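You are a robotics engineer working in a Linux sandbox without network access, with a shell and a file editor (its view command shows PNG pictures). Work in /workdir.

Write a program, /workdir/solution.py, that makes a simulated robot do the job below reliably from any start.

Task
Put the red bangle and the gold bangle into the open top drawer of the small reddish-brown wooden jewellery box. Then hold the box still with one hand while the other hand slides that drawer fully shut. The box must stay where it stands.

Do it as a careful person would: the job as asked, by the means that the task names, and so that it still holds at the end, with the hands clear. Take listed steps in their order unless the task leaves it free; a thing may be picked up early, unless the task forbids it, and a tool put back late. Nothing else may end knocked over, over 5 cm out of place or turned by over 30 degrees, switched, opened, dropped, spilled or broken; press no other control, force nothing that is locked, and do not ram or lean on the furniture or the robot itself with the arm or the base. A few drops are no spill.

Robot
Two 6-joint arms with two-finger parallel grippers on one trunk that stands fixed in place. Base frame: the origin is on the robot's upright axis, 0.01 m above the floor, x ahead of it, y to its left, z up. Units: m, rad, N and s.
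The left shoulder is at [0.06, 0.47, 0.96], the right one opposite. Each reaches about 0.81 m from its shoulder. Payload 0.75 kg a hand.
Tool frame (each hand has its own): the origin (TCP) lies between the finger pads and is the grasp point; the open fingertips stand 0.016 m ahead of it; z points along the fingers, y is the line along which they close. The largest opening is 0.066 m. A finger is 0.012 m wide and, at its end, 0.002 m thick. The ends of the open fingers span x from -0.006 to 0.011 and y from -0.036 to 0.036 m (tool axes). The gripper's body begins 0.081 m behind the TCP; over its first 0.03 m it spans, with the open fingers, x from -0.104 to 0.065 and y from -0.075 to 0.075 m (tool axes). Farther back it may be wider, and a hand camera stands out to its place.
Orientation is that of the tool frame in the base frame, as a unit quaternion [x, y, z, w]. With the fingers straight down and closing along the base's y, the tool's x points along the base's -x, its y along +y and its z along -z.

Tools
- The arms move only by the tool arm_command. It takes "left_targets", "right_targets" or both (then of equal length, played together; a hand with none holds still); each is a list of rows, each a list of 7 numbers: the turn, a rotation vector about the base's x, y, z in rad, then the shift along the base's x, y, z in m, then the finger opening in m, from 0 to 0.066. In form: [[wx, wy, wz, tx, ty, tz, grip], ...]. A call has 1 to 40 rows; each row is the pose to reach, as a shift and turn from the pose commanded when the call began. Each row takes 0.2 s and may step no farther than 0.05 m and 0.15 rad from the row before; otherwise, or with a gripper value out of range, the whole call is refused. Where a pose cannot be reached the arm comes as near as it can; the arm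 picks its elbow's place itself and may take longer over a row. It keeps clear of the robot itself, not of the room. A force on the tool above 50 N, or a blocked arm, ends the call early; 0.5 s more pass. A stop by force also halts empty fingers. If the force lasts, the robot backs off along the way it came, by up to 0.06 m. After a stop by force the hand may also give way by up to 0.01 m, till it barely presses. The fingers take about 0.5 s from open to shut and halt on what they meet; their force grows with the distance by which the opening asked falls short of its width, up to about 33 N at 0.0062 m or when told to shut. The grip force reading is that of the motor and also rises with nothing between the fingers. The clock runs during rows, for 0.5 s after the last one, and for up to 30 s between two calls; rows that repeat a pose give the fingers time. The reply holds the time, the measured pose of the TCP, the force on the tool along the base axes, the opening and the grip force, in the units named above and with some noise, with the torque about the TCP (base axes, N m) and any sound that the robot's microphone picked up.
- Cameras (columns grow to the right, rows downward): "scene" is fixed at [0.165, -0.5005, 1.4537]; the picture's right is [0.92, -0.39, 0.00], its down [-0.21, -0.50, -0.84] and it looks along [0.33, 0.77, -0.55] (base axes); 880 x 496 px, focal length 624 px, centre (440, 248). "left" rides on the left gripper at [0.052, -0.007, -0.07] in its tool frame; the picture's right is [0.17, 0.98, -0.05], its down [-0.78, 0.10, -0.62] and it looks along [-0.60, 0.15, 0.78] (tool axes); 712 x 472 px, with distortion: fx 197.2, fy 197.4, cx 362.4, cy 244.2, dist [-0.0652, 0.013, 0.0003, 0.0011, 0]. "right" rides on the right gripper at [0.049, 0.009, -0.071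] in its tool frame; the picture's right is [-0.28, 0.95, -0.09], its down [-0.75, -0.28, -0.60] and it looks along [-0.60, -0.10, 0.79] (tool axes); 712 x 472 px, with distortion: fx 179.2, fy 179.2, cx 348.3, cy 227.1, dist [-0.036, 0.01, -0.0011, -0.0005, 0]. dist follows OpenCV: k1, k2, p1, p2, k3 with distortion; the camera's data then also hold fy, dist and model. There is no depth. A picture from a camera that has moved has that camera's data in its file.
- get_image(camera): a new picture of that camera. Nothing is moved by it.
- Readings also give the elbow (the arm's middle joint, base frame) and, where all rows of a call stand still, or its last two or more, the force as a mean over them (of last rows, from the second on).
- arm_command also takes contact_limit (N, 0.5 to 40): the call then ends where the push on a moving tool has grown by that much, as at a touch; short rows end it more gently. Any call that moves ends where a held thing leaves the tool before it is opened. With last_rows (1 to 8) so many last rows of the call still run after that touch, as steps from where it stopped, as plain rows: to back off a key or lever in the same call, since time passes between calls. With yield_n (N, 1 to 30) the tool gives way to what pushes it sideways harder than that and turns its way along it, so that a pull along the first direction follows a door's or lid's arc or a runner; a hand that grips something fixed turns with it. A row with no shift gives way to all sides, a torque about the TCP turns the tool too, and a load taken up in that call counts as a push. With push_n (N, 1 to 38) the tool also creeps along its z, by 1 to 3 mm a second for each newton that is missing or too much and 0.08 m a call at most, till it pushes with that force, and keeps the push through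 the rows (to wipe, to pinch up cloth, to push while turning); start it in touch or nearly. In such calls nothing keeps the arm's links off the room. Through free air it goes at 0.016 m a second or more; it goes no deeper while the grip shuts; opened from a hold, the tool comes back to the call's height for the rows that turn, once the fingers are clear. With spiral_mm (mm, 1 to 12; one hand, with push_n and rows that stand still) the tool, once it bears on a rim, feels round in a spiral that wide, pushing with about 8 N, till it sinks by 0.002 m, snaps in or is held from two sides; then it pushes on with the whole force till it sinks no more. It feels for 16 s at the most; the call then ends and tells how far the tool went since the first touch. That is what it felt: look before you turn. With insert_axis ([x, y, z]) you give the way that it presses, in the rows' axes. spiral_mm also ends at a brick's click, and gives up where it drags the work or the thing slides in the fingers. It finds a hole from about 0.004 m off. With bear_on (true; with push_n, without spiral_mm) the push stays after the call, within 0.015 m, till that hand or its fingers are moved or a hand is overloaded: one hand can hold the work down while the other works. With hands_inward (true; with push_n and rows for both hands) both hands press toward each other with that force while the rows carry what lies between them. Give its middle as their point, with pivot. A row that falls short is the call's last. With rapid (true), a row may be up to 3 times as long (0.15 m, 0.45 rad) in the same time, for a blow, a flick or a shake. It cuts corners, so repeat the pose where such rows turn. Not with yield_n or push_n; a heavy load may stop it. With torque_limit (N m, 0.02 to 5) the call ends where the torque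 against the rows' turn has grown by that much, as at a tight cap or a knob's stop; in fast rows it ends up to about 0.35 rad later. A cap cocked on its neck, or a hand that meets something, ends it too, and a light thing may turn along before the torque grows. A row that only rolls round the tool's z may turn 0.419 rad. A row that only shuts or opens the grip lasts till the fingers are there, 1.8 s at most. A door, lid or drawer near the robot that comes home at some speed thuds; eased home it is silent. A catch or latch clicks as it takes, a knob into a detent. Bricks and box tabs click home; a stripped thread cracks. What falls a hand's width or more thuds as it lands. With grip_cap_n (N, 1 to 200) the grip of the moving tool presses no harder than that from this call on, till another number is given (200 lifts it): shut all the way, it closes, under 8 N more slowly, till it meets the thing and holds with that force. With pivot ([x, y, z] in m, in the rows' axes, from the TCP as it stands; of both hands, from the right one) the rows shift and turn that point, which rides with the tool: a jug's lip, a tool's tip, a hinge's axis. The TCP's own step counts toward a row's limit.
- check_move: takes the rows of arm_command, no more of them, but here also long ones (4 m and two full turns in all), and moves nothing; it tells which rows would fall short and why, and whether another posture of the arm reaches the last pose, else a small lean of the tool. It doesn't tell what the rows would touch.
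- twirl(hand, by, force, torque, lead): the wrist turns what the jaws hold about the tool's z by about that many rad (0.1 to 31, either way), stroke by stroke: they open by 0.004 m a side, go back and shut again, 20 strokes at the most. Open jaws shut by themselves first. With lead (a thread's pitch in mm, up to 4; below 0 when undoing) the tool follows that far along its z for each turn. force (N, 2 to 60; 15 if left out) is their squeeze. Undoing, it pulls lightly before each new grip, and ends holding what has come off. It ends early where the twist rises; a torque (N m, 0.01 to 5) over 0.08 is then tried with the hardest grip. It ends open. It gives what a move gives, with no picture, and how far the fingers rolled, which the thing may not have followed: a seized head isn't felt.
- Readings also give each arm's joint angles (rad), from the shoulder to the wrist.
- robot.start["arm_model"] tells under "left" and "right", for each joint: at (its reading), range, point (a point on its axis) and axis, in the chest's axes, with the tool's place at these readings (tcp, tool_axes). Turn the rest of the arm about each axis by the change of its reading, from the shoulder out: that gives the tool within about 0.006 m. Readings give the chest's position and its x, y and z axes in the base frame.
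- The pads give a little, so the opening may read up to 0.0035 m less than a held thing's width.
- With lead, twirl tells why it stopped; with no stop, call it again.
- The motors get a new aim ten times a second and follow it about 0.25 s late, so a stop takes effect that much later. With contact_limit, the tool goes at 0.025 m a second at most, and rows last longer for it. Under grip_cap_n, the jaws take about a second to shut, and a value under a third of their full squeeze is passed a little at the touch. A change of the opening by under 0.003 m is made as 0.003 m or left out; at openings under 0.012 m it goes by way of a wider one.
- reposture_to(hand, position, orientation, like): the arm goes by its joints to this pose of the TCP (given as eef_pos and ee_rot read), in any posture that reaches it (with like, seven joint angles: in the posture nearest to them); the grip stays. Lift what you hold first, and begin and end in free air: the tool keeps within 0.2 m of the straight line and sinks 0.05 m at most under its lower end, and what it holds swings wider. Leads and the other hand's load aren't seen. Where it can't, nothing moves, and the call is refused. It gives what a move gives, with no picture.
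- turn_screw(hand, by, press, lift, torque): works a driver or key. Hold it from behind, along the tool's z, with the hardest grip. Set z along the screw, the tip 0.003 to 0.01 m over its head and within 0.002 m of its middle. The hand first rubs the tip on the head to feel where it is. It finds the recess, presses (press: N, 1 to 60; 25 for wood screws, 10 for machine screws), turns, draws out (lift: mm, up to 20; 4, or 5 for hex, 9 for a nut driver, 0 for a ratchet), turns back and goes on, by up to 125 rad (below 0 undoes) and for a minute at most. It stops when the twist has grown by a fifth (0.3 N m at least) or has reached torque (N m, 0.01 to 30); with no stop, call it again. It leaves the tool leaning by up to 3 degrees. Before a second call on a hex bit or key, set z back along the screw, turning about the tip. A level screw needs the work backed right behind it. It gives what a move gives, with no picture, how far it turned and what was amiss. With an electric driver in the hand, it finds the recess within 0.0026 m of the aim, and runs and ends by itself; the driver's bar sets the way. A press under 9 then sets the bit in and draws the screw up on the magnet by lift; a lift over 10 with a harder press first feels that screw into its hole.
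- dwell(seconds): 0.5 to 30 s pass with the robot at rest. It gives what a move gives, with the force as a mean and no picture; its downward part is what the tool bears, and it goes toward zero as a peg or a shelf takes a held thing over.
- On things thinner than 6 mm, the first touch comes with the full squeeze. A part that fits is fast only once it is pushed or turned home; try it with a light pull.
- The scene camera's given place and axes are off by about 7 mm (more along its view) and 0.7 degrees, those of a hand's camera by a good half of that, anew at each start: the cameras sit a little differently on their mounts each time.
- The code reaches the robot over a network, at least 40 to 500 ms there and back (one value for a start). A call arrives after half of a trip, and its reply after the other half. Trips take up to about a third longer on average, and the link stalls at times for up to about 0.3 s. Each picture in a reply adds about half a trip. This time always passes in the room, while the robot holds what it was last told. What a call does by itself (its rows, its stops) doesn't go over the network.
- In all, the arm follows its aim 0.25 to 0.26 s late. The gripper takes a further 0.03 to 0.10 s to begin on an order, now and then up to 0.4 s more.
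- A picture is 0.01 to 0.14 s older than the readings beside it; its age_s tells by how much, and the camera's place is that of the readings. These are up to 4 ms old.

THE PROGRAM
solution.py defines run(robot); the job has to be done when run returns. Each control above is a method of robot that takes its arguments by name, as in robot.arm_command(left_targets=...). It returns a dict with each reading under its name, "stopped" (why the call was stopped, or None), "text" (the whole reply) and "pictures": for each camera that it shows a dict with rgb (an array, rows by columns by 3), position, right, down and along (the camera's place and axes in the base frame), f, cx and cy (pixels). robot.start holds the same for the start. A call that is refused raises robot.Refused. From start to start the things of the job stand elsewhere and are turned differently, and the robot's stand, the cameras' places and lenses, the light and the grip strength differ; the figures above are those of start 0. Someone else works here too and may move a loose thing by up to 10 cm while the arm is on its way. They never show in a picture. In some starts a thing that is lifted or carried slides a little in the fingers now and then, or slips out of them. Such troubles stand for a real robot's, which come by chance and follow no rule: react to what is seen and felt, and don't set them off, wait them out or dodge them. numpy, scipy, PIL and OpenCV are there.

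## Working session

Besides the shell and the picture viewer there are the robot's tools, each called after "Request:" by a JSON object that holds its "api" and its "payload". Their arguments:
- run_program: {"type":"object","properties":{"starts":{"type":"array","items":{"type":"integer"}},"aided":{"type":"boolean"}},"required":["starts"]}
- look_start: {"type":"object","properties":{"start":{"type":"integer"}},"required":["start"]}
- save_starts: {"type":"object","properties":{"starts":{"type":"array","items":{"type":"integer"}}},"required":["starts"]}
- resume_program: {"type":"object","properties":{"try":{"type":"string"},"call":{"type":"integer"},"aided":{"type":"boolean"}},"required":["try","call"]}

Start 0 reads:
time: 0.0
left_eef_pos: [0.2923, 0.2013, 1.1216]
left_ee_rot: [0.0, 1.0, 0.004, -0.004]
left_wrist_force: [0.4, 0.1, 0.3]
left_torque: [0.04, 0.02, 0.0]
left_opening: 0.0661
left_finger_force: 0.0
left_joint angles: [0.857, 0.016, 0.0, 1.347, 0.0, 1.791, 0.857]
left_elbow: [0.1019, 0.422, 1.259]
right_eef_pos: [0.2848, -0.058, 1.1204]
right_ee_rot: [-0.001, 1.0, -0.006, -0.003]
right_wrist_force: [-0.1, 1.0, 1.2]
right_torque: [-0.03, 0.0, 0.04]
right_opening: 0.0661
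right_finger_force: 0.0
right_joint angles: [1.072, 0.525, 0.0, 0.597, 0.002, 2.035, 1.07]
right_elbow: [0.1569, -0.293, 1.1901]
chest position: [0.0, 0.0002, 0.96]
chest axes: [[1.0, 0.0, 0.0], [0.0, 1.0, 0.0], [0.0, 0.0, 1.0]]
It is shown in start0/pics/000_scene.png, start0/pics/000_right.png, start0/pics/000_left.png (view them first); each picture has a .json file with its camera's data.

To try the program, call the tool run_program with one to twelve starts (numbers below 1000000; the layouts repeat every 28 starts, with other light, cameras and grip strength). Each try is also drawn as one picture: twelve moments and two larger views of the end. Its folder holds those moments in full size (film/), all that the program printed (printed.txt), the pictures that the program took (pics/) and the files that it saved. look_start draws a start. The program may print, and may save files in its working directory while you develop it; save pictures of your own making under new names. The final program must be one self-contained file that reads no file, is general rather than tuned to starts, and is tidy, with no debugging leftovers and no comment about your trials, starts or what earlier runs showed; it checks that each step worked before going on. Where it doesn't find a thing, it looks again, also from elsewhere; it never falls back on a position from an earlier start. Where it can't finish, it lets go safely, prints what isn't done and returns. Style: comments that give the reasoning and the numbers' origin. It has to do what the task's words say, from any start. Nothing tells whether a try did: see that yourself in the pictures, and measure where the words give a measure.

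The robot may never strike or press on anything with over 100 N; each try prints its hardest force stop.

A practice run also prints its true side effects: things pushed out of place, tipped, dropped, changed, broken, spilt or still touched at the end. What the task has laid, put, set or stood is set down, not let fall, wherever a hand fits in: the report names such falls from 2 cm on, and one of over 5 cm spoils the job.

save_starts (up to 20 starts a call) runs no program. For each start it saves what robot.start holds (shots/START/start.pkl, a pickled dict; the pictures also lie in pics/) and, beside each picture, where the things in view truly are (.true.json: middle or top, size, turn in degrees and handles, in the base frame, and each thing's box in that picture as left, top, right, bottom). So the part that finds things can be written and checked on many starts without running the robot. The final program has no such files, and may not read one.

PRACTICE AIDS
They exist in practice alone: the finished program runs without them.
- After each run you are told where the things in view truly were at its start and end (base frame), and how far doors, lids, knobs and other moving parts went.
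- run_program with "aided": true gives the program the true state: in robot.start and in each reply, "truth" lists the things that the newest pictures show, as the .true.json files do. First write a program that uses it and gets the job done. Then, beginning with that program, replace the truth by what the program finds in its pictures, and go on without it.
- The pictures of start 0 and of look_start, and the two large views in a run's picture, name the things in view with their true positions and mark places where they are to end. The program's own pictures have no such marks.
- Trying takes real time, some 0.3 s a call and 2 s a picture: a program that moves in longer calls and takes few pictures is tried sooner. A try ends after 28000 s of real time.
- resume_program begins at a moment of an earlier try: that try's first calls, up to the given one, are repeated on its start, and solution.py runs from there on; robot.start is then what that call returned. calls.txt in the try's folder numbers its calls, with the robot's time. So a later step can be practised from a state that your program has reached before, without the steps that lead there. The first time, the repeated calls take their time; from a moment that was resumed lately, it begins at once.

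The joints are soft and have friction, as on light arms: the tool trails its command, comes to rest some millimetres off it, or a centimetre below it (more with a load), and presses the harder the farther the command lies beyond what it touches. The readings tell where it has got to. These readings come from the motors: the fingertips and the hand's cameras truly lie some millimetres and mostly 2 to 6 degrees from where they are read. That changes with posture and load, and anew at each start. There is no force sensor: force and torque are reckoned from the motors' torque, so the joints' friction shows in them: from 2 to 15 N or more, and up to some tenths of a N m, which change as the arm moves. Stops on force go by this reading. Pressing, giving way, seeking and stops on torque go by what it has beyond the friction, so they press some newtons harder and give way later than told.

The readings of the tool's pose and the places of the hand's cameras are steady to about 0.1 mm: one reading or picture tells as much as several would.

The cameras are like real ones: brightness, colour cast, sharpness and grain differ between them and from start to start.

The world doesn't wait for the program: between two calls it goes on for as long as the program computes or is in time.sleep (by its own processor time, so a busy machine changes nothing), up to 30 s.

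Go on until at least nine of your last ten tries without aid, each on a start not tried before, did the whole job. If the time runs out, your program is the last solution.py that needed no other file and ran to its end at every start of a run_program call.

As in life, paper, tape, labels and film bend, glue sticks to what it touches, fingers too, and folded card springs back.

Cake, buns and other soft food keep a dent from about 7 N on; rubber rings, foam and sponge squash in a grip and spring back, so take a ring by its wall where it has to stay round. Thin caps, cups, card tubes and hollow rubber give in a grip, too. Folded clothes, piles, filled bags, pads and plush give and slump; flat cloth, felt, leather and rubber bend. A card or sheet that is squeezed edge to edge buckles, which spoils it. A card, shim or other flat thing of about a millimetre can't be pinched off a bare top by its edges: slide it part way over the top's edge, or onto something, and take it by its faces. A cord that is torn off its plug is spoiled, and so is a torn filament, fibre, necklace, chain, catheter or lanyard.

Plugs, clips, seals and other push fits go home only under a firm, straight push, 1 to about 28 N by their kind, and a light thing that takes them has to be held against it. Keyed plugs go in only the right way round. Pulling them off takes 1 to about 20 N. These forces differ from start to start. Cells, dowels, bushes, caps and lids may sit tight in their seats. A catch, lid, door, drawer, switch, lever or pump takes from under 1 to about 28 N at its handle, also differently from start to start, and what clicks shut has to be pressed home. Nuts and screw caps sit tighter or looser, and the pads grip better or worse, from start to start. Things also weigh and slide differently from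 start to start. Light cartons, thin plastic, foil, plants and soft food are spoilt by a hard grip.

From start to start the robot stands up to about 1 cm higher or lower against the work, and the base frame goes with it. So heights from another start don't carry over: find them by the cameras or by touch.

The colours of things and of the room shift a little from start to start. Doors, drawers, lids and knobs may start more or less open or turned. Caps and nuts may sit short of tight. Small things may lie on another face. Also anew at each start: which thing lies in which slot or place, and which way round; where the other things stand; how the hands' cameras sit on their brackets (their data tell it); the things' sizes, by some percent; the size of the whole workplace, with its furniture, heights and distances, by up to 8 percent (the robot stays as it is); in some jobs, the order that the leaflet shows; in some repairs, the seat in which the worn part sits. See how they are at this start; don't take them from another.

```bash
cd /workdir; ls -laR . | head -50; cat start0/pics/*.json; nproc; python -c "import cv2, scipy, numpy; print(cv2.__version__, scipy.__version__, numpy.__version__)"
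```

```text
.:
total 16
drwxr-xr-x  4 agent agent 4096 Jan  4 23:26 .
drwxr-xr-x 22 root  root  4096 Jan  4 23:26 ..
drwxr-xr-x  2 agent agent 4096 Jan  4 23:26 pics
drwxr-xr-x  3 agent agent 4096 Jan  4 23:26 start0

./pics:
total 8
drwxr-xr-x 2 agent agent 4096 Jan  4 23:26 .
drwxr-xr-x 4 agent agent 4096 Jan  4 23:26 ..

./start0:
total 12
drwxr-xr-x 3 agent agent 4096 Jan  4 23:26 .
drwxr-xr-x 4 agent agent 4096 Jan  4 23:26 ..
drwxr-xr-x 2 agent agent 4096 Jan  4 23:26 pics

./start0/pics:
total 1636
drwxr-xr-x 2 agent agent   4096 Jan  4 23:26 .
drwxr-xr-x 3 agent agent   4096 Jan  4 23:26 ..
-rw-r--r-- 1 agent agent    275 Jan  1  1970 000_left.json
-rw-r--r-- 1 agent agent 505774 Jan  1  1970 000_left.png
-rw-r--r-- 1 agent agent    277 Jan  1  1970 000_right.json
-rw-r--r-- 1 agent agent 523481 Jan  1  1970 000_right.png
-rw-r--r-- 1 agent agent    198 Jan  1  1970 000_scene.json
-rw-r--r-- 1 agent agent 620979 Jan  1  1970 000_scene.png
{"position": [0.2423, 0.1931, 1.1919], "right": [-0.1697, 0.9835, 0.0639], "down": [0.7844, 0.0955, 0.6129], "along": [0.5966, 0.1541, -0.7876], "f": 197.2, "cx": 362.4, "cy": 244.2, "fy": 197.4, "dist": [-0.0652, 0.013, 0.0003, 0.0011, 0], "model": "radial", "age_s": 0.044}{"position": [0.2369, -0.0484, 1.1908], "right": [0.2835, 0.9556, 0.0809], "down": [0.7534, -0.2741, 0.5976], "along": [0.5932, -0.1084, -0.7977], "f": 179.2, "cx": 348.3, "cy": 227.1, "fy": 179.2, "dist": [-0.036, 0.01, -0.0011, -0.0005, 0], "model": "radial", "age_s": 0.037}{"position": [0.165, -0.5005, 1.4537], "right": [0.9192, -0.3938, 0.0], "down": [-0.2149, -0.5015, -0.8381], "along": [0.3301, 0.7703, -0.5456], "f": 624.3, "cx": 440.0, "cy": 248.0, "age_s": 0.088}2
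4.12.0 1.16.1 2.3.5
```

View /workdir/start0/pics/000_scene.png

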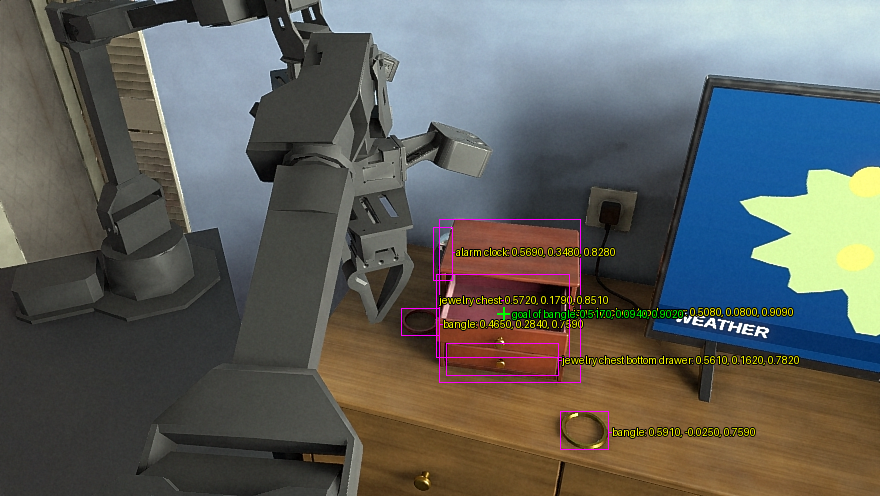

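View /workdir/start0/pics/000_right.png

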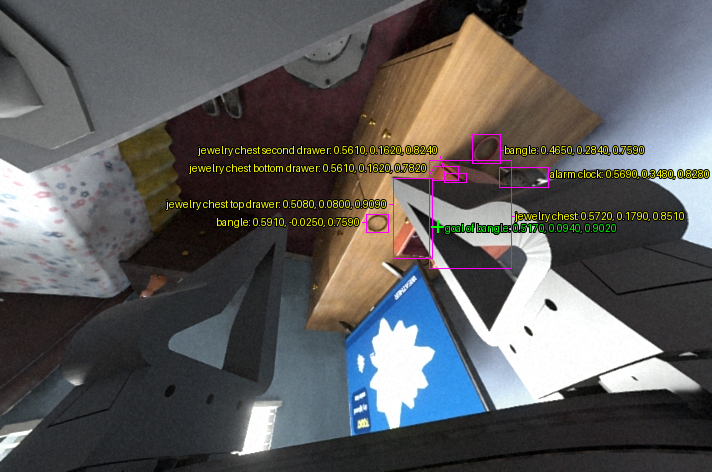

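View /workdir/start0/pics/000_left.png

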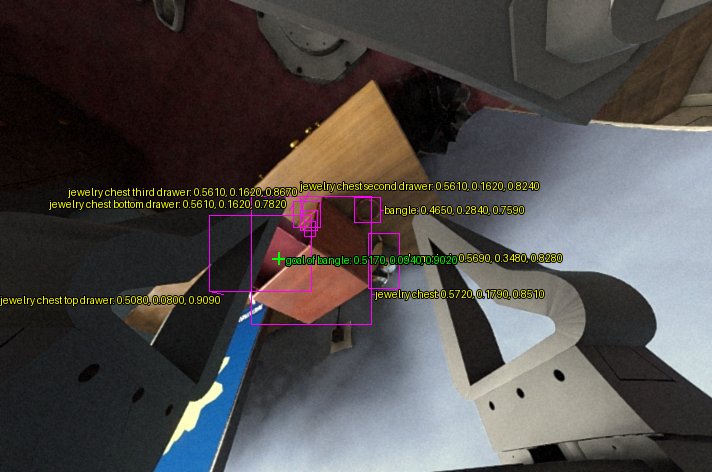

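Request:
{"api": "save_starts", "payload": {"starts": [0,1,2,3,4,5,6,7,8,9,10,11,12,13,14,15,16,17,18,19]}}

```text
shots/0: start.pkl, pics/000_scene.true.json, pics/000_right.true.json, pics/000_left.true.json
shots/1: start.pkl, pics/000_scene.true.json, pics/000_right.true.json, pics/000_left.true.json
shots/2: start.pkl, pics/000_scene.true.json, pics/000_right.true.json, pics/000_left.true.json
shots/3: start.pkl, pics/000_scene.true.json, pics/000_right.true.json, pics/000_left.true.json
shots/4: start.pkl, pics/000_scene.true.json, pics/000_right.true.json, pics/000_left.true.json
shots/5: start.pkl, pics/000_scene.true.json, pics/000_right.true.json, pics/000_left.true.json
shots/6: start.pkl, pics/000_scene.true.json, pics/000_right.true.json, pics/000_left.true.json
shots/7: start.pkl, pics/000_scene.true.json, pics/000_right.true.json, pics/000_left.true.json
shots/8: start.pkl, pics/000_scene.true.json, pics/000_right.true.json, pics/000_left.true.json
shots/9: start.pkl, pics/000_scene.true.json, pics/000_right.true.json, pics/000_left.true.json
shots/10: start.pkl, pics/000_scene.true.json, pics/000_right.true.json, pics/000_left.true.json
shots/11: start.pkl, pics/000_scene.true.json, pics/000_right.true.json, pics/000_left.true.json
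shots/12: start.pkl, pics/000_scene.true.json, pics/000_right.true.json, pics/000_left.true.json
shots/13: start.pkl, pics/000_scene.true.json, pics/000_right.true.json, pics/000_left.true.json
shots/14: start.pkl, pics/000_scene.true.json, pics/000_right.true.json, pics/000_left.true.json
shots/15: start.pkl, pics/000_scene.true.json, pics/000_right.true.json, pics/000_left.true.json
shots/16: start.pkl, pics/000_scene.true.json, pics/000_right.true.json, pics/000_left.true.json
shots/17: start.pkl, pics/000_scene.true.json, pics/000_right.true.json, pics/000_left.true.json
shots/18: start.pkl, pics/000_scene.true.json, pics/000_right.true.json, pics/000_left.true.json
shots/19: start.pkl, pics/000_scene.true.json, pics/000_right.true.json, pics/000_left.true.json
```

```bash
cd /workdir; ls shots/0 shots/0/pics; cat shots/0/pics/000_scene.true.json; echo; python -c "
import pickle
d=pickle.load(open('shots/0/start.pkl','rb'))
for k,v in d.items():
    if k=='pictures':
        for c,p in v.items(): print(c,{a:(b if a!='rgb' else b.shape) for a,b in p.items()})
    else: print(k,':',v)
"
```

```text
shots/0:
pics
start.pkl

shots/0/pics:
000_left.json
000_left.png
000_left.true.json
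000_right.json
000_right.png
000_right.true.json
000_scene.json
000_scene.png
000_scene.true.json
{"time_s": 0.0, "things": [{"name": "bangle", "centre": [0.465, 0.284, 0.759], "size": [0.067, 0.067, 0.008], "yaw": 166.0, "tilt": 0, "foot_top_z": [0.756, 0.763], "box": [401, 308, 439, 335]}, {"name": "jewels drawer4", "top": [0.517, 0.094, 0.902], "size": [0.157, 0.12], "yaw": -33.0}, {"name": "bangle", "centre": [0.591, -0.025, 0.759], "size": [0.067, 0.067, 0.008], "yaw": 76.0, "tilt": 0, "foot_top_z": [0.756, 0.763], "box": [560, 411, 608, 449]}, {"name": "jewelry chest", "centre": [0.572, 0.179, 0.851], "size": [0.197, 0.146, 0.191], "yaw": -33.0, "tilt": 0, "foot_top_z": [0.756, 0.947], "box": [439, 219, 580, 382]}, {"name": "jewelry chest top drawer", "centre": [0.508, 0.08, 0.909], "handles": [[0.474, 0.028, 0.916]], "moves": "slides", "axis": [-0.54, -0.84, 0.0], "now": 0.0977, "shut_open": [0.0, 0.098], "box": [436, 274, 569, 357]}, {"name": "jewelry chest third drawer", "centre": [0.561, 0.162, 0.867], "handles": [[0.528, 0.11, 0.873]], "moves": "slides", "axis": [-0.54, -0.84, 0.0], "now": 0.0, "shut_open": [0.0, 0.098]}, {"name": "jewelry chest second drawer", "centre": [0.561, 0.162, 0.824], "handles": [[0.528, 0.11, 0.831]], "moves": "slides", "axis": [-0.54, -0.84, 0.0], "now": 0.0, "shut_open": [0.0, 0.098]}, {"name": "jewelry chest bottom drawer", "centre": [0.561, 0.162, 0.782], "handles": [[0.528, 0.11, 0.788]], "moves": "slides", "axis": [-0.54, -0.84, 0.0], "now": 0.0, "shut_open": [0.0, 0.098], "box": [446, 343, 558, 375]}, {"name": "alarm clock", "centre": [0.569, 0.348, 0.828], "size": [0.094, 0.053, 0.147], "yaw": -10.0, "tilt": 4, "foot_top_z": [0.753, 0.903], "box": [433, 227, 452, 280]}]}
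stopped : None
text : time: 0.0
left_eef_pos: [0.2923, 0.2013, 1.1216]
left_ee_rot: [0.0, 1.0, 0.004, -0.004]
left_wrist_force: [0.4, 0.1, 0.3]
left_torque: [0.04, 0.02, 0.0]
left_opening: 0.0661
left_finger_force: 0.0
left_joint angles: [0.857, 0.016, 0.0, 1.347, 0.0, 1.791, 0.857]
left_elbow: [0.1019, 0.422, 1.259]
right_eef_pos: [0.2848, -0.058, 1.1204]
right_ee_rot: [-0.001, 1.0, -0.006, -0.003]
right_wrist_force: [-0.1, 1.0, 1.2]
right_torque: [-0.03, 0.0, 0.04]
right_opening: 0.0661
right_finger_force: 0.0
right_joint angles: [1.072, 0.525, 0.0, 0.597, 0.002, 2.035, 1.07]
right_elbow: [0.1569, -0.293, 1.1901]
chest position: [0.0, 0.0002, 0.96]
chest axes: [[1.0, 0.0, 0.0], [0.0, 1.0, 0.0], [0.0, 0.0, 1.0]]
time : 0.0
left_eef_pos : [0.2923, 0.2013, 1.1216]
left_ee_rot : [0.0, 1.0, 0.004, -0.004]
left_wrist_force : [0.4, 0.1, 0.3]
left_torque : [0.04, 0.02, 0.0]
left_opening : 0.0661
left_finger_force : 0.0
left_joint angles : [0.857, 0.016, 0.0, 1.347, 0.0, 1.791, 0.857]
left_elbow : [0.1019, 0.422, 1.259]
right_eef_pos : [0.2848, -0.058, 1.1204]
right_ee_rot : [-0.001, 1.0, -0.006, -0.003]
right_wrist_force : [-0.1, 1.0, 1.2]
right_torque : [-0.03, 0.0, 0.04]
right_opening : 0.0661
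right_finger_force : 0.0
right_joint angles : [1.072, 0.525, 0.0, 0.597, 0.002, 2.035, 1.07]
right_elbow : [0.1569, -0.293, 1.1901]
chest position : [0.0, 0.0002, 0.96]
chest axes : [[1.0, 0.0, 0.0], [0.0, 1.0, 0.0], [0.0, 0.0, 1.0]]
scene {'position': array([ 0.165 , -0.5005,  1.4537]), 'right': array([ 0.9192, -0.3938,  0.    ]), 'down': array([-0.2149, -0.5015, -0.8381]), 'along': array([ 0.3301,  0.7703, -0.5456]), 'f': 624.3, 'cx': 440.0, 'cy': 248.0, 'age_s': 0.088, 'rgb': (496, 880, 3)}
right {'position': array([ 0.2369, -0.0484,  1.1908]), 'right': array([0.2835, 0.9556, 0.0809]), 'down': array([ 0.7534, -0.2741,  0.5976]), 'along': array([ 0.5932, -0.1084, -0.7977]), 'f': 179.2, 'cx': 348.3, 'cy': 227.1, 'fy': 179.2, 'dist': array([-0.036 ,  0.01  , -0.0011, -0.0005,  0.    ]), 'model': 'radial', 'age_s': 0.037, 'rgb': (472, 712, 3)}
left {'position': array([0.2423, 0.1931, 1.1919]), 'right': array([-0.1697,  0.9835,  0.0639]), 'down': array([0.7844, 0.0955, 0.6129]), 'along': array([ 0.5966,  0.1541, -0.7876]), 'f': 197.2, 'cx': 362.4, 'cy': 244.2, 'fy': 197.4, 'dist': array([-0.0652,  0.013 ,  0.0003,  0.0011,  0.    ]), 'model': 'radial', 'age_s': 0.044, 'rgb': (472, 712, 3)}
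arm_model : {'left': {'at': [0.85731, 0.01518, 0.0, 1.3467, 0.0007, 1.79141, 0.85661], 'range': [[-3.05433, 3.05433], [-1.81514, 1.22173], [0.0, 0.0], [0.03491, 3.10669], [-3.05433, 3.05433], [-1.8326, 2.19911], [-3.05433, 3.05433]], 'point': [[0.06, 0.47, -0.0481], [0.06, 0.47, 0.0], [0.06, 0.47, 0.0], [0.102, 0.4215, 0.2991], [0.23, 0.2736, 0.3405], [0.294, 0.1996, 0.3613], [0.2932, 0.2005, 0.2565]], 'axis': [[0.0, 0.0, -1.0], [0.7561, 0.6545, 0.0], [0.0, 0.0, 0.0], [0.7561, 0.6545, 0.0], [-0.6402, 0.7396, -0.2074], [0.7562, 0.6544, -0.0006], [0.0082, -0.0085, 0.9999]], 'slides': [False, False, False, False, False, False, False], 'tcp': [0.2925, 0.2013, 0.1615], 'tool_axes': [[-1.0, 0.0, 0.0074], [0.0001, 1.0, 0.0085], [-0.0074, 0.0085, -0.9999]]}, 'right': {'at': [1.07146, 0.52534, 0.0, 0.59655, 0.00087, 2.0347, 1.07006], 'range': [[-3.05433, 3.05433], [-1.81514, 1.22173], [0.0, 0.0], [0.03491, 3.10669], [-3.05433, 3.05433], [-1.8326, 2.19911], [-3.05433, 3.05433]], 'point': [[0.06, -0.47, -0.048], [0.06, -0.47, 0.0], [0.06, -0.47, 0.0], [0.1567, -0.2927, 0.2297], [0.243, -0.1345, 0.3165], [0.2862, -0.0554, 0.3599], [0.2853, -0.0568, 0.2552]], 'axis': [[0.0, 0.0, 1.0], [-0.8779, 0.4789, 0.0], [0.0, 0.0, 0.0], [-0.8779, 0.4789, 0.0], [0.4314, 0.7909, 0.434], [-0.878, 0.4786, 0.0008], [-0.0079, -0.0128, -0.9999]], 'slides': [False, False, False, False, False, False, False], 'tcp': [0.2847, -0.058, 0.1602], 'tool_axes': [[-1.0, -0.001, 0.0071], [-0.001, 0.9999, -0.0128], [-0.0071, -0.0128, -0.9999]]}}
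```

```bash
cd /workdir; mkdir -p dev; cat > dev/mont.py <<'E'
import sys, cv2, numpy as np
def mont(ims, cols, out, scale=1.0, labels=None):
    ims=[cv2.imread(i) if isinstance(i,str) else i for i in ims]
    ims=[cv2.resize(i,None,fx=scale,fy=scale,interpolation=cv2.INTER_AREA if scale<1 else cv2.INTER_CUBIC) for i in ims]
    h=max(i.shape[0] for i in ims); w=max(i.shape[1] for i in ims)
    rows=(len(ims)+cols-1)//cols
    M=np.zeros((rows*h,cols*w,3),np.uint8)
    for k,i in enumerate(ims):
        i=i.copy()
        if labels: cv2.putText(i,str(labels[k]),(5,20),0,0.6,(0,255,255),2)
        M[k//cols*h:k//cols*h+i.shape[0],k%cols*w:k%cols*w+i.shape[1]]=i
    cv2.imwrite(out,M)
E
python -c "
import sys; sys.path.insert(0,'dev')
from mont import *
mont([f'shots/{i}/pics/000_scene.png' for i in range(0,9)],3,'dev/m1.png',0.75,range(0,9))
mont([f'shots/{i}/pics/000_scene.png' for i in range(9,20)],3,'dev/m2.png',0.75,range(9,20))
"
```

```text
(no output)
```

View /workdir/dev/m1.png

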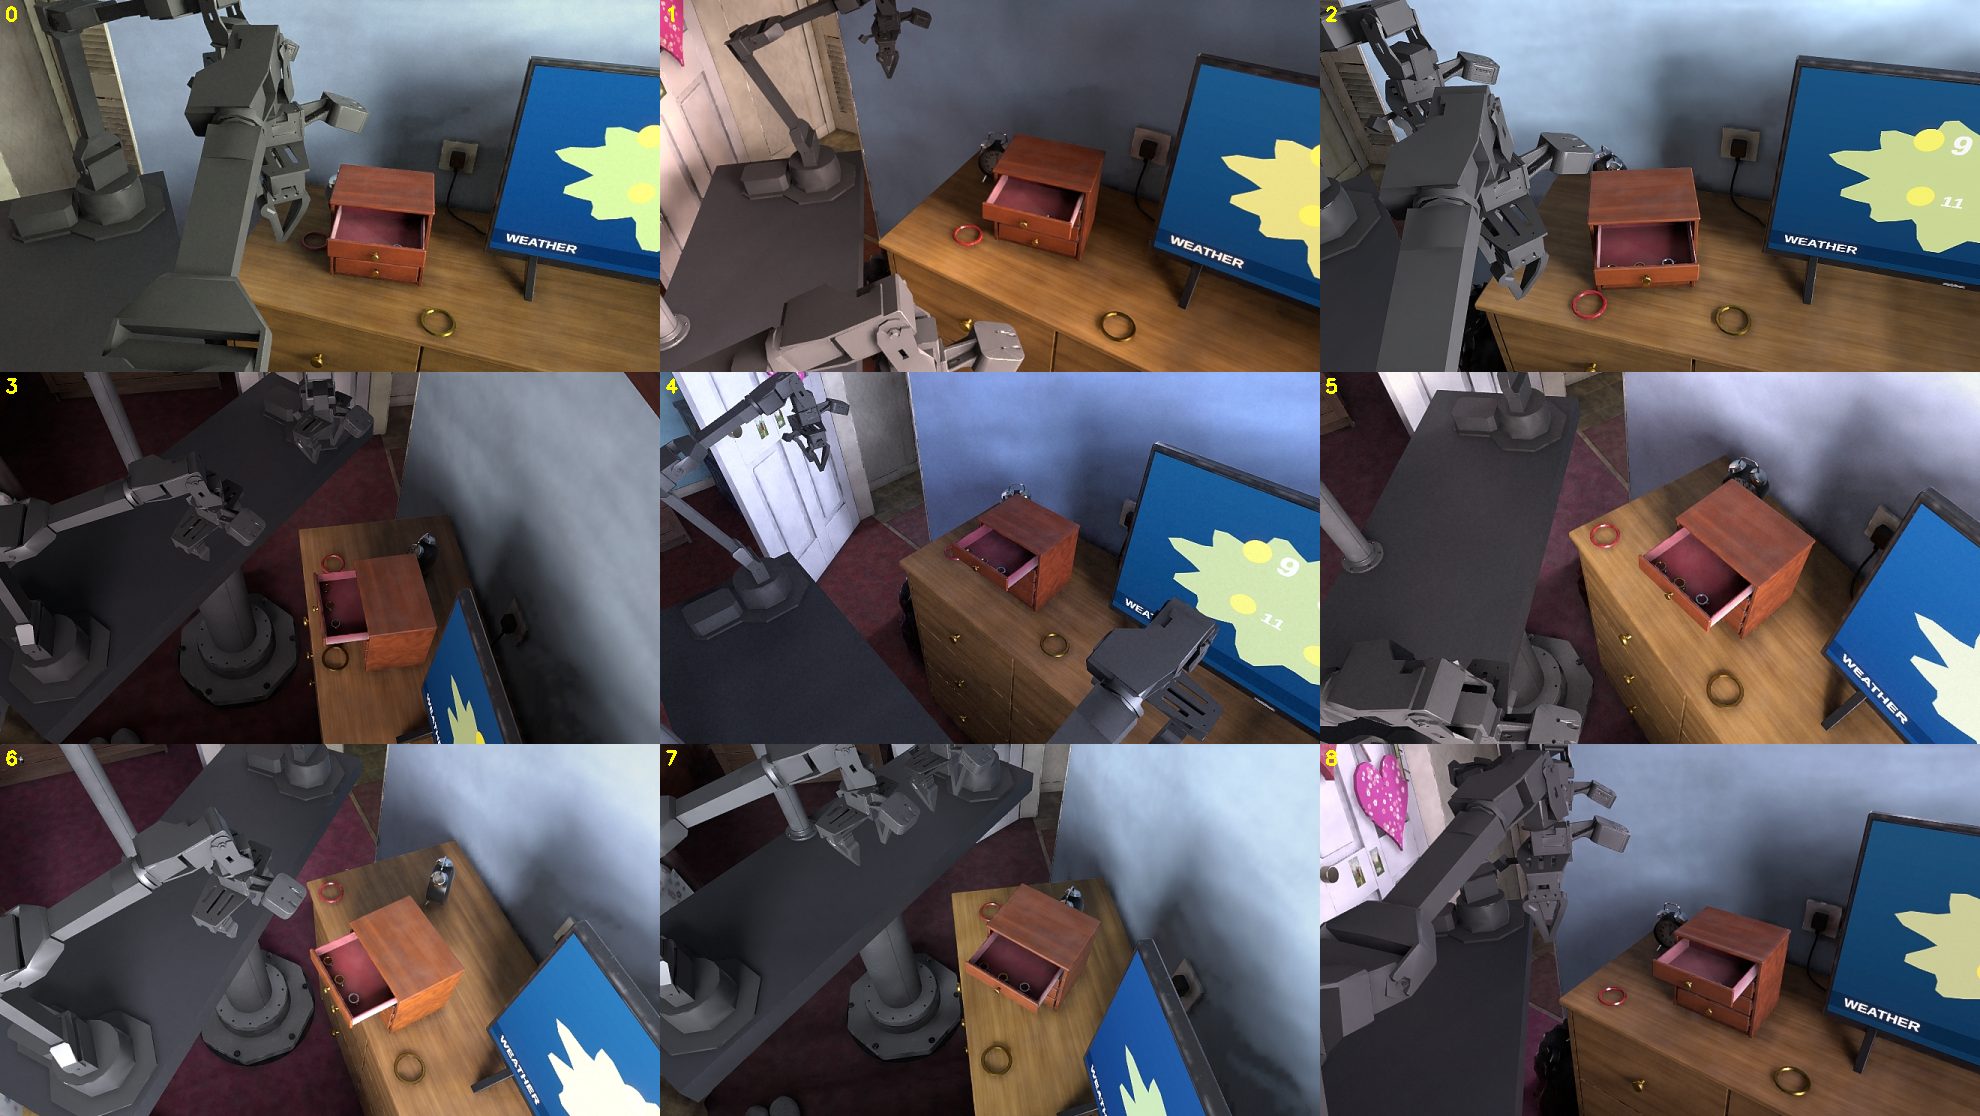

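View /workdir/dev/m2.png

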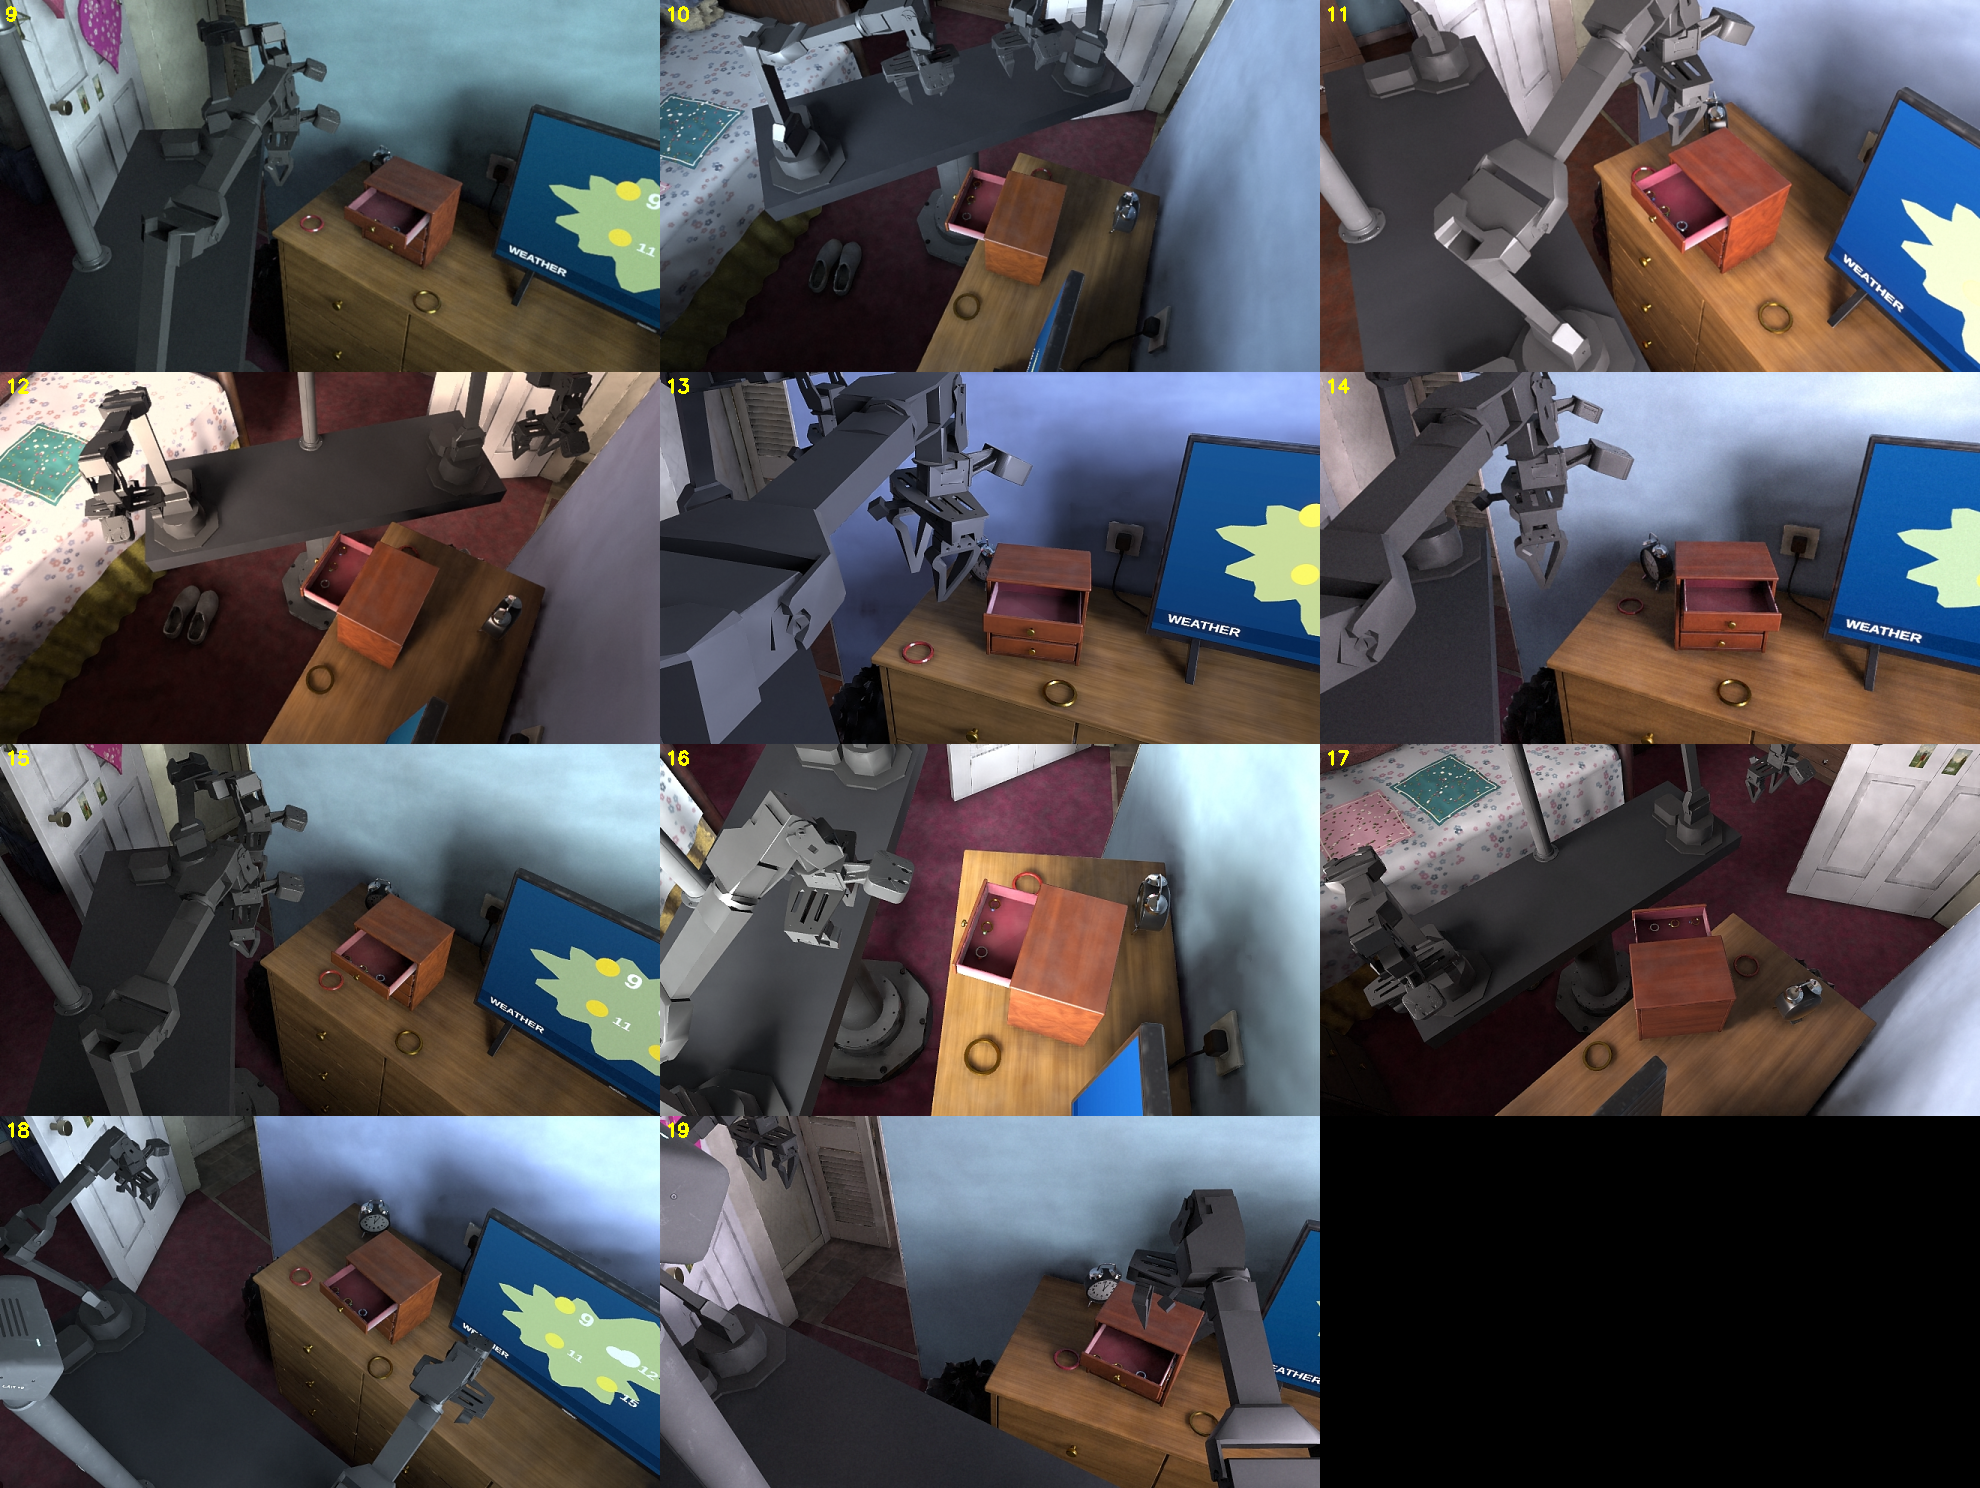

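```bash
cd /workdir; cat > dev/tab.py <<'E'
import json,pickle,glob,sys,numpy as np
def truth(s):
    T={}
    for c in ('scene','left','right'):
        for t in json.load(open(f'/workdir/shots/{s}/pics/000_{c}.true.json'))['things']:
            n=t['name']
            if n=='bangle':
                T.setdefault('bangles',{})[tuple(t['centre'])]=t
            else: T[n]=t
    return T
if __name__=='__main__':
  names=set()
  for s in sorted(int(p.split('/')[1]) for p in glob.glob('shots/*')):
    T=truth(s); d=pickle.load(open(f'shots/{s}/start.pkl','rb'))
    names|=set(T)
    b=T['jewelry chest']; c=np.array(b['centre']); y=np.radians(b['yaw'])
    R=np.array([[np.cos(y),-np.sin(y),0],[np.sin(y),np.cos(y),0],[0,0,1]])
    loc=lambda p:np.round(R.T@(np.array(p)-c),3)[:2].tolist()
    td=T['jewelry chest top drawer']
    print(s,b['centre'],b['size'],b['yaw'],b['foot_top_z'],'open',td['now'],td['shut_open'][1],'H',loc(td['handles'][0]),round(b['foot_top_z'][1]-td['handles'][0][2],3))
    print('    bang',[(k,loc(k),v['size'][0],v['size'][2]) for k,v in T['bangles'].items()],'clock',loc(T['alarm clock']['centre']) if 'alarm clock' in T else None)
    print('    L',d['left_eef_pos'],d['left_ee_rot'],'R',d['right_eef_pos'],d['right_ee_rot'],'chest',d['chest position'], 'sh',d['arm_model']['left']['point'][1], 'cam',d['pictures']['scene']['position'],d['pictures']['scene']['f'])
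  print(names)
E
python dev/tab.py
```

```text
0 [0.572, 0.179, 0.851] [0.197, 0.146, 0.191] -33.0 [0.756, 0.947] open 0.0977 0.098 H [0.0, -0.18] 0.031
    bang [((0.465, 0.284, 0.759), [-0.147, 0.03], 0.067, 0.008), ((0.591, -0.025, 0.759), [0.127, -0.161], 0.067, 0.008)] clock [-0.095, 0.14]
    L [0.2923, 0.2013, 1.1216] [0.0, 1.0, 0.004, -0.004] R [0.2848, -0.058, 1.1204] [-0.001, 1.0, -0.006, -0.003] chest [0.0, 0.0002, 0.96] sh [0.06, 0.47, 0.0] cam [ 0.165  -0.5005  1.4537] 624.3
1 [0.631, 0.14, 0.947] [0.217, 0.161, 0.211] -32.0 [0.842, 1.053] open 0.099 0.108 H [-0.0, -0.189] 0.034
    bang [((0.439, 0.154, 0.846), [-0.17, -0.09], 0.074, 0.008), ((0.696, -0.169, 0.846), [0.219, -0.228], 0.074, 0.008)] clock [-0.18, 0.148]
    L [0.3001, 0.4697, 1.1578] [0.0, 1.0, 0.001, -0.003] R [0.3003, -0.4701, 1.1575] [0.002, 1.0, 0.001, -0.004] chest [0.0001, -0.0001, 0.96] sh [0.06, 0.47, 0.0] cam [ 0.3368 -0.7463  1.7059] 681.4
2 [0.568, 0.065, 0.851] [0.194, 0.144, 0.189] -32.0 [0.757, 0.945] open 0.0964 0.096 H [-0.002, -0.177] 0.03
    bang [((0.423, 0.039, 0.76), [-0.109, -0.099], 0.066, 0.008), ((0.618, -0.145, 0.76), [0.154, -0.152], 0.066, 0.008)] clock None
    L [0.2623, 0.1243, 1.1203] [0.001, 1.0, 0.004, -0.003] R [0.2638, -0.1209, 1.1197] [0.0, 1.0, -0.006, -0.003] chest [-0.0001, -0.0, 0.96] sh [0.06, 0.47, 0.0] cam [ 0.1806 -0.5338  1.5432] 681.4
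3 [0.588, 0.044, 0.845] [0.195, 0.145, 0.189] -45.0 [0.75, 0.939] open 0.0945 0.097 H [-0.001, -0.174] 0.03
    bang [((0.365, 0.13, 0.754), [-0.218, -0.097], 0.066, 0.008), ((0.529, -0.086, 0.754), [0.05, -0.134], 0.066, 0.008)] clock [-0.166, 0.122]
    L [0.314, 0.1648, 1.1136] [0.0, 1.0, 0.005, -0.005] R [0.3148, -0.164, 1.115] [0.0, 1.0, -0.004, -0.003] chest [0.0, 0.0, 0.96] sh [0.06, 0.47, 0.0] cam [ 0.8242 -0.5075  1.8911] 681.4
4 [0.626, 0.025, 0.935] [0.214, 0.159, 0.208] -86.0 [0.831, 1.039] open 0.104 0.106 H [-0.001, -0.192] 0.034
    bang [((0.553, 0.245, 0.835), [-0.225, -0.057], 0.073, 0.008), ((0.513, -0.188, 0.835), [0.205, -0.128], 0.073, 0.008)] clock None
    L [0.3002, 0.4705, 1.1573] [0.001, 1.0, -0.001, -0.004] R [0.3003, -0.4705, 1.1571] [0.003, 1.0, -0.001, -0.004] chest [0.0001, -0.0001, 0.96] sh [0.06, 0.47, 0.0] cam [-0.0185 -0.5555  1.6931] 560.9
5 [0.617, -0.003, 0.928] [0.211, 0.157, 0.205] -43.0 [0.825, 1.03] open 0.1046 0.105 H [-0.002, -0.192] 0.033
    bang [((0.325, 0.112, 0.829), [-0.292, -0.115], 0.072, 0.008), ((0.606, -0.238, 0.829), [0.152, -0.179], 0.072, 0.008)] clock None
    L [0.3, 0.4697, 1.1573] [0.0, 1.0, 0.001, -0.004] R [0.2998, -0.4701, 1.1579] [0.0, 1.0, 0.0, -0.003] chest [0.0001, -0.0, 0.9599] sh [0.06, 0.47, 0.0] cam [ 0.5024 -0.6141  1.7722] 681.4
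6 [0.533, -0.038, 0.871] [0.201, 0.149, 0.195] -38.0 [0.774, 0.969] open 0.0974 0.1 H [-0.0, -0.18] 0.032
    bang [((0.285, 0.143, 0.778), [-0.307, -0.01], 0.068, 0.008), ((0.629, -0.207, 0.778), [0.18, -0.074], 0.068, 0.008)] clock None
    L [0.3002, 0.4699, 1.1575] [-0.001, 1.0, 0.001, -0.004] R [0.2946, -0.1981, 1.1432] [-0.001, 1.0, -0.003, -0.003] chest [0.0, 0.0002, 0.9601] sh [0.06, 0.47, 0.0] cam [ 0.5961 -0.5006  1.7612] 606.4
7 [0.544, 0.037, 0.838] [0.193, 0.143, 0.187] 1.0 [0.745, 0.932] open 0.0916 0.096 H [0.0, -0.171] 0.03
    bang [((0.354, 0.121, 0.748), [-0.189, 0.087], 0.066, 0.007), ((0.592, -0.198, 0.748), [0.044, -0.236], 0.066, 0.007)] clock [-0.004, 0.15]
    L [0.2803, 0.0773, 1.106] [0.001, 1.0, 0.006, -0.003] R [0.265, -0.1192, 1.1065] [-0.002, 1.0, -0.005, -0.003] chest [0.0001, 0.0001, 0.9601] sh [0.06, 0.47, 0.0] cam [ 0.7698 -0.4462  1.6087] 571.4
8 [0.62, 0.083, 0.871] [0.2, 0.148, 0.194] -46.0 [0.774, 0.967] open 0.0969 0.099 H [0.0, -0.18] 0.031
    bang [((0.369, 0.156, 0.777), [-0.227, -0.13], 0.068, 0.008), ((0.667, -0.157, 0.777), [0.205, -0.133], 0.068, 0.008)] clock None
    L [0.2678, 0.1127, 1.1425] [0.0, 1.0, 0.004, -0.002] R [0.2643, -0.1197, 1.1418] [0.0, 1.0, -0.005, -0.004] chest [0.0001, -0.0, 0.9599] sh [0.06, 0.47, 0.0] cam [ 0.3009 -0.7142  1.4456] 611.4
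9 [0.583, 0.093, 0.871] [0.2, 0.148, 0.194] -41.0 [0.774, 0.968] open 0.0971 0.099 H [0.001, -0.179] 0.031
    bang [((0.33, 0.165, 0.778), [-0.238, -0.112], 0.068, 0.008), ((0.596, -0.127, 0.778), [0.154, -0.158], 0.068, 0.008)] clock None
    L [0.2622, 0.1254, 1.1424] [0.0, 1.0, 0.005, -0.004] R [0.2786, -0.0825, 1.1419] [0.0, 1.0, -0.006, -0.004] chest [-0.0002, 0.0001, 0.9602] sh [0.06, 0.47, 0.0] cam [ 0.3313 -0.9051  1.7261] 681.4
10 [0.53, -0.002, 0.869] [0.198, 0.147, 0.192] -43.0 [0.773, 0.965] open 0.0983 0.098 H [0.001, -0.18] 0.031
    bang [((0.351, 0.156, 0.777), [-0.239, -0.007], 0.067, 0.008), ((0.622, -0.2, 0.777), [0.202, -0.082], 0.067, 0.008)] clock None
    L [0.2725, 0.1019, 1.1394] [0.0, 1.0, 0.006, -0.003] R [0.262, -0.1249, 1.1403] [0.0, 1.0, -0.004, -0.001] chest [0.0, -0.0, 0.9601] sh [0.06, 0.47, 0.0] cam [ 0.8885 -0.2524  1.7075] 501.4
11 [0.466, -0.301, 0.864] [0.196, 0.146, 0.191] -83.0 [0.769, 0.959] open 0.0973 0.097 H [-0.001, -0.178] 0.03
    bang [((0.391, -0.092, 0.773), [-0.217, -0.049], 0.067, 0.008), ((0.446, -0.532, 0.773), [0.227, -0.048], 0.067, 0.008)] clock None
    L [0.3001, 0.4699, 1.1582] [-0.001, 1.0, 0.0, -0.003] R [0.2819, -0.3721, 1.2075] [-0.001, 1.0, -0.001, -0.003] chest [0.0001, -0.0, 0.9601] sh [0.06, 0.47, 0.0] cam [ 0.0251 -0.8464  1.6546] 681.4
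12 [0.537, 0.042, 0.959] [0.218, 0.162, 0.211] -43.0 [0.854, 1.065] open 0.1057 0.108 H [0.002, -0.195] 0.034
    bang [((0.355, 0.182, 0.858), [-0.229, -0.022], 0.074, 0.008), ((0.651, -0.154, 0.858), [0.217, -0.066], 0.074, 0.008)] clock [-0.136, 0.27]
    L [0.3004, 0.4704, 1.1571] [0.001, 1.0, -0.001, -0.004] R [0.3002, -0.4702, 1.1577] [0.003, 1.0, 0.001, -0.004] chest [0.0001, -0.0001, 0.96] sh [0.06, 0.47, 0.0] cam [ 0.8813 -0.1695  1.8809] 516.8
13 [0.605, 0.023, 0.822] [0.19, 0.141, 0.184] -38.0 [0.73, 0.914] open 0.0941 0.094 H [-0.001, -0.172] 0.03
    bang [((0.371, 0.093, 0.733), [-0.227, -0.089], 0.064, 0.007), ((0.559, -0.128, 0.733), [0.057, -0.147], 0.064, 0.007)] clock None
    L [0.2732, 0.0975, 1.0891] [0.0, 1.0, 0.005, -0.004] R [0.3065, -0.1787, 1.09] [0.0, 1.0, -0.003, -0.003] chest [0.0002, 0.0002, 0.9601] sh [0.06, 0.47, 0.0] cam [ 0.1458 -0.6082  1.3774] 627.8
14 [0.63, 0.123, 0.825] [0.19, 0.141, 0.184] -21.0 [0.733, 0.917] open 0.0941 0.094 H [-0.0, -0.173] 0.03
    bang [((0.476, 0.267, 0.736), [-0.195, 0.079], 0.064, 0.007), ((0.581, -0.048, 0.736), [0.016, -0.177], 0.064, 0.007)] clock [-0.138, 0.184]
    L [0.3027, 0.1849, 1.0917] [0.0, 1.0, 0.005, -0.004] R [0.279, -0.0802, 1.0905] [0.0, 1.0, -0.007, -0.004] chest [-0.0001, -0.0, 0.96] sh [0.06, 0.47, 0.0] cam [ 0.2486 -0.5666  1.3709] 597.9
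15 [0.608, 0.028, 0.865] [0.199, 0.147, 0.193] -49.0 [0.769, 0.961] open 0.0985 0.098 H [0.002, -0.181] 0.031
    bang [((0.429, 0.033, 0.772), [-0.121, -0.132], 0.067, 0.008), ((0.593, -0.178, 0.772), [0.146, -0.146], 0.067, 0.008)] clock None
    L [0.2774, 0.0878, 1.1351] [0.0, 1.0, 0.006, -0.003] R [0.2571, -0.1348, 1.1354] [0.0, 1.0, -0.006, -0.004] chest [-0.0, -0.0002, 0.9602] sh [0.06, 0.47, 0.0] cam [ 0.3425 -0.816   1.8456] 681.4
16 [0.617, -0.098, 0.935] [0.216, 0.16, 0.209] -98.0 [0.831, 1.04] open 0.107 0.107 H [0.0, -0.196] 0.034
    bang [((0.526, 0.144, 0.835), [-0.227, -0.124], 0.073, 0.008), ((0.491, -0.264, 0.835), [0.182, -0.102], 0.073, 0.008)] clock None
    L [0.3005, 0.4694, 1.1578] [0.0, 1.0, 0.0, -0.003] R [0.2884, -0.2065, 1.2143] [0.0, 1.0, -0.004, -0.004] chest [-0.0, -0.0, 0.96] sh [0.06, 0.47, 0.0] cam [ 0.5318 -0.4999  1.8043] 660.1
17 [0.53, -0.039, 0.968] [0.22, 0.163, 0.214] -123.0 [0.861, 1.075] open 0.1068 0.109 H [-0.002, -0.198] 0.035
    bang [((0.566, 0.197, 0.865), [-0.218, -0.098], 0.075, 0.009), ((0.504, -0.276, 0.865), [0.213, 0.107], 0.075, 0.009)] clock None
    L [0.3004, 0.4702, 1.1572] [0.0, 1.0, 0.001, -0.004] R [0.3003, -0.47, 1.1576] [0.001, 1.0, -0.001, -0.003] chest [0.0001, 0.0, 0.9599] sh [0.06, 0.47, 0.0] cam [ 0.8134 -0.3602  1.8656] 530.3
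18 [0.619, -0.135, 0.945] [0.214, 0.159, 0.208] -100.0 [0.841, 1.049] open 0.104 0.106 H [0.0, -0.192] 0.034
    bang [((0.548, 0.145, 0.845), [-0.263, -0.119], 0.073, 0.008), ((0.446, -0.24, 0.845), [0.133, -0.152], 0.073, 0.008)] clock None
    L [0.2998, 0.4698, 1.1576] [0.0, 1.0, 0.001, -0.004] R [0.3005, -0.4702, 1.1575] [0.002, 1.0, -0.001, -0.004] chest [-0.0002, 0.0001, 0.9598] sh [0.06, 0.47, 0.0] cam [-0.1622 -0.5708  2.1088] 681.4
19 [0.522, -0.299, 0.837] [0.191, 0.142, 0.186] -93.0 [0.744, 0.93] open 0.093 0.095 H [0.0, -0.172] 0.03
    bang [((0.472, -0.149, 0.748), [-0.147, -0.058], 0.065, 0.007), ((0.448, -0.478, 0.748), [0.183, -0.065], 0.065, 0.007)] clock None
    L [0.2999, 0.4704, 1.1579] [-0.002, 1.0, 0.001, -0.003] R [0.265, -0.3555, 1.165] [-0.002, 1.0, -0.004, -0.002] chest [0.0001, 0.0001, 0.9601] sh [0.06, 0.47, 0.0] cam [-0.2923 -0.3735  1.6891] 681.4
{'jewelry chest third drawer', 'jewels drawer4', 'jewelry chest second drawer', 'television', 'bangles', 'alarm clock', 'jewelry chest', 'jewelry chest top drawer', 'finger ring', 'jewelry chest bottom drawer'}
```

Request:
{"api": "save_starts", "payload": {"starts": [20,21,22,23,24,25,26,27,28,29,30,31,32,33,34,35,36,37,38,39]}}

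```text
shots/20: start.pkl, pics/000_scene.true.json, pics/000_right.true.json, pics/000_left.true.json
shots/21: start.pkl, pics/000_scene.true.json, pics/000_right.true.json, pics/000_left.true.json
shots/22: start.pkl, pics/000_scene.true.json, pics/000_right.true.json, pics/000_left.true.json
shots/23: start.pkl, pics/000_scene.true.json, pics/000_right.true.json, pics/000_left.true.json
shots/24: start.pkl, pics/000_scene.true.json, pics/000_right.true.json, pics/000_left.true.json
shots/25: start.pkl, pics/000_scene.true.json, pics/000_right.true.json, pics/000_left.true.json
shots/26: start.pkl, pics/000_scene.true.json, pics/000_right.true.json, pics/000_left.true.json
shots/27: start.pkl, pics/000_scene.true.json, pics/000_right.true.json, pics/000_left.true.json
shots/28: start.pkl, pics/000_scene.true.json, pics/000_right.true.json, pics/000_left.true.json
shots/29: start.pkl, pics/000_scene.true.json, pics/000_right.true.json, pics/000_left.true.json
shots/30: start.pkl, pics/000_scene.true.json, pics/000_right.true.json, pics/000_left.true.json
shots/31: start.pkl, pics/000_scene.true.json, pics/000_right.true.json, pics/000_left.true.json
shots/32: start.pkl, pics/000_scene.true.json, pics/000_right.true.json, pics/000_left.true.json
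shots/33: start.pkl, pics/000_scene.true.json, pics/000_right.true.json, pics/000_left.true.json
shots/34: start.pkl, pics/000_scene.true.json, pics/000_right.true.json, pics/000_left.true.json
shots/35: start.pkl, pics/000_scene.true.json, pics/000_right.true.json, pics/000_left.true.json
shots/36: start.pkl, pics/000_scene.true.json, pics/000_right.true.json, pics/000_left.true.json
shots/37: start.pkl, pics/000_scene.true.json, pics/000_right.true.json, pics/000_left.true.json
shots/38: start.pkl, pics/000_scene.true.json, pics/000_right.true.json, pics/000_left.true.json
shots/39: start.pkl, pics/000_scene.true.json, pics/000_right.true.json, pics/000_left.true.json
```

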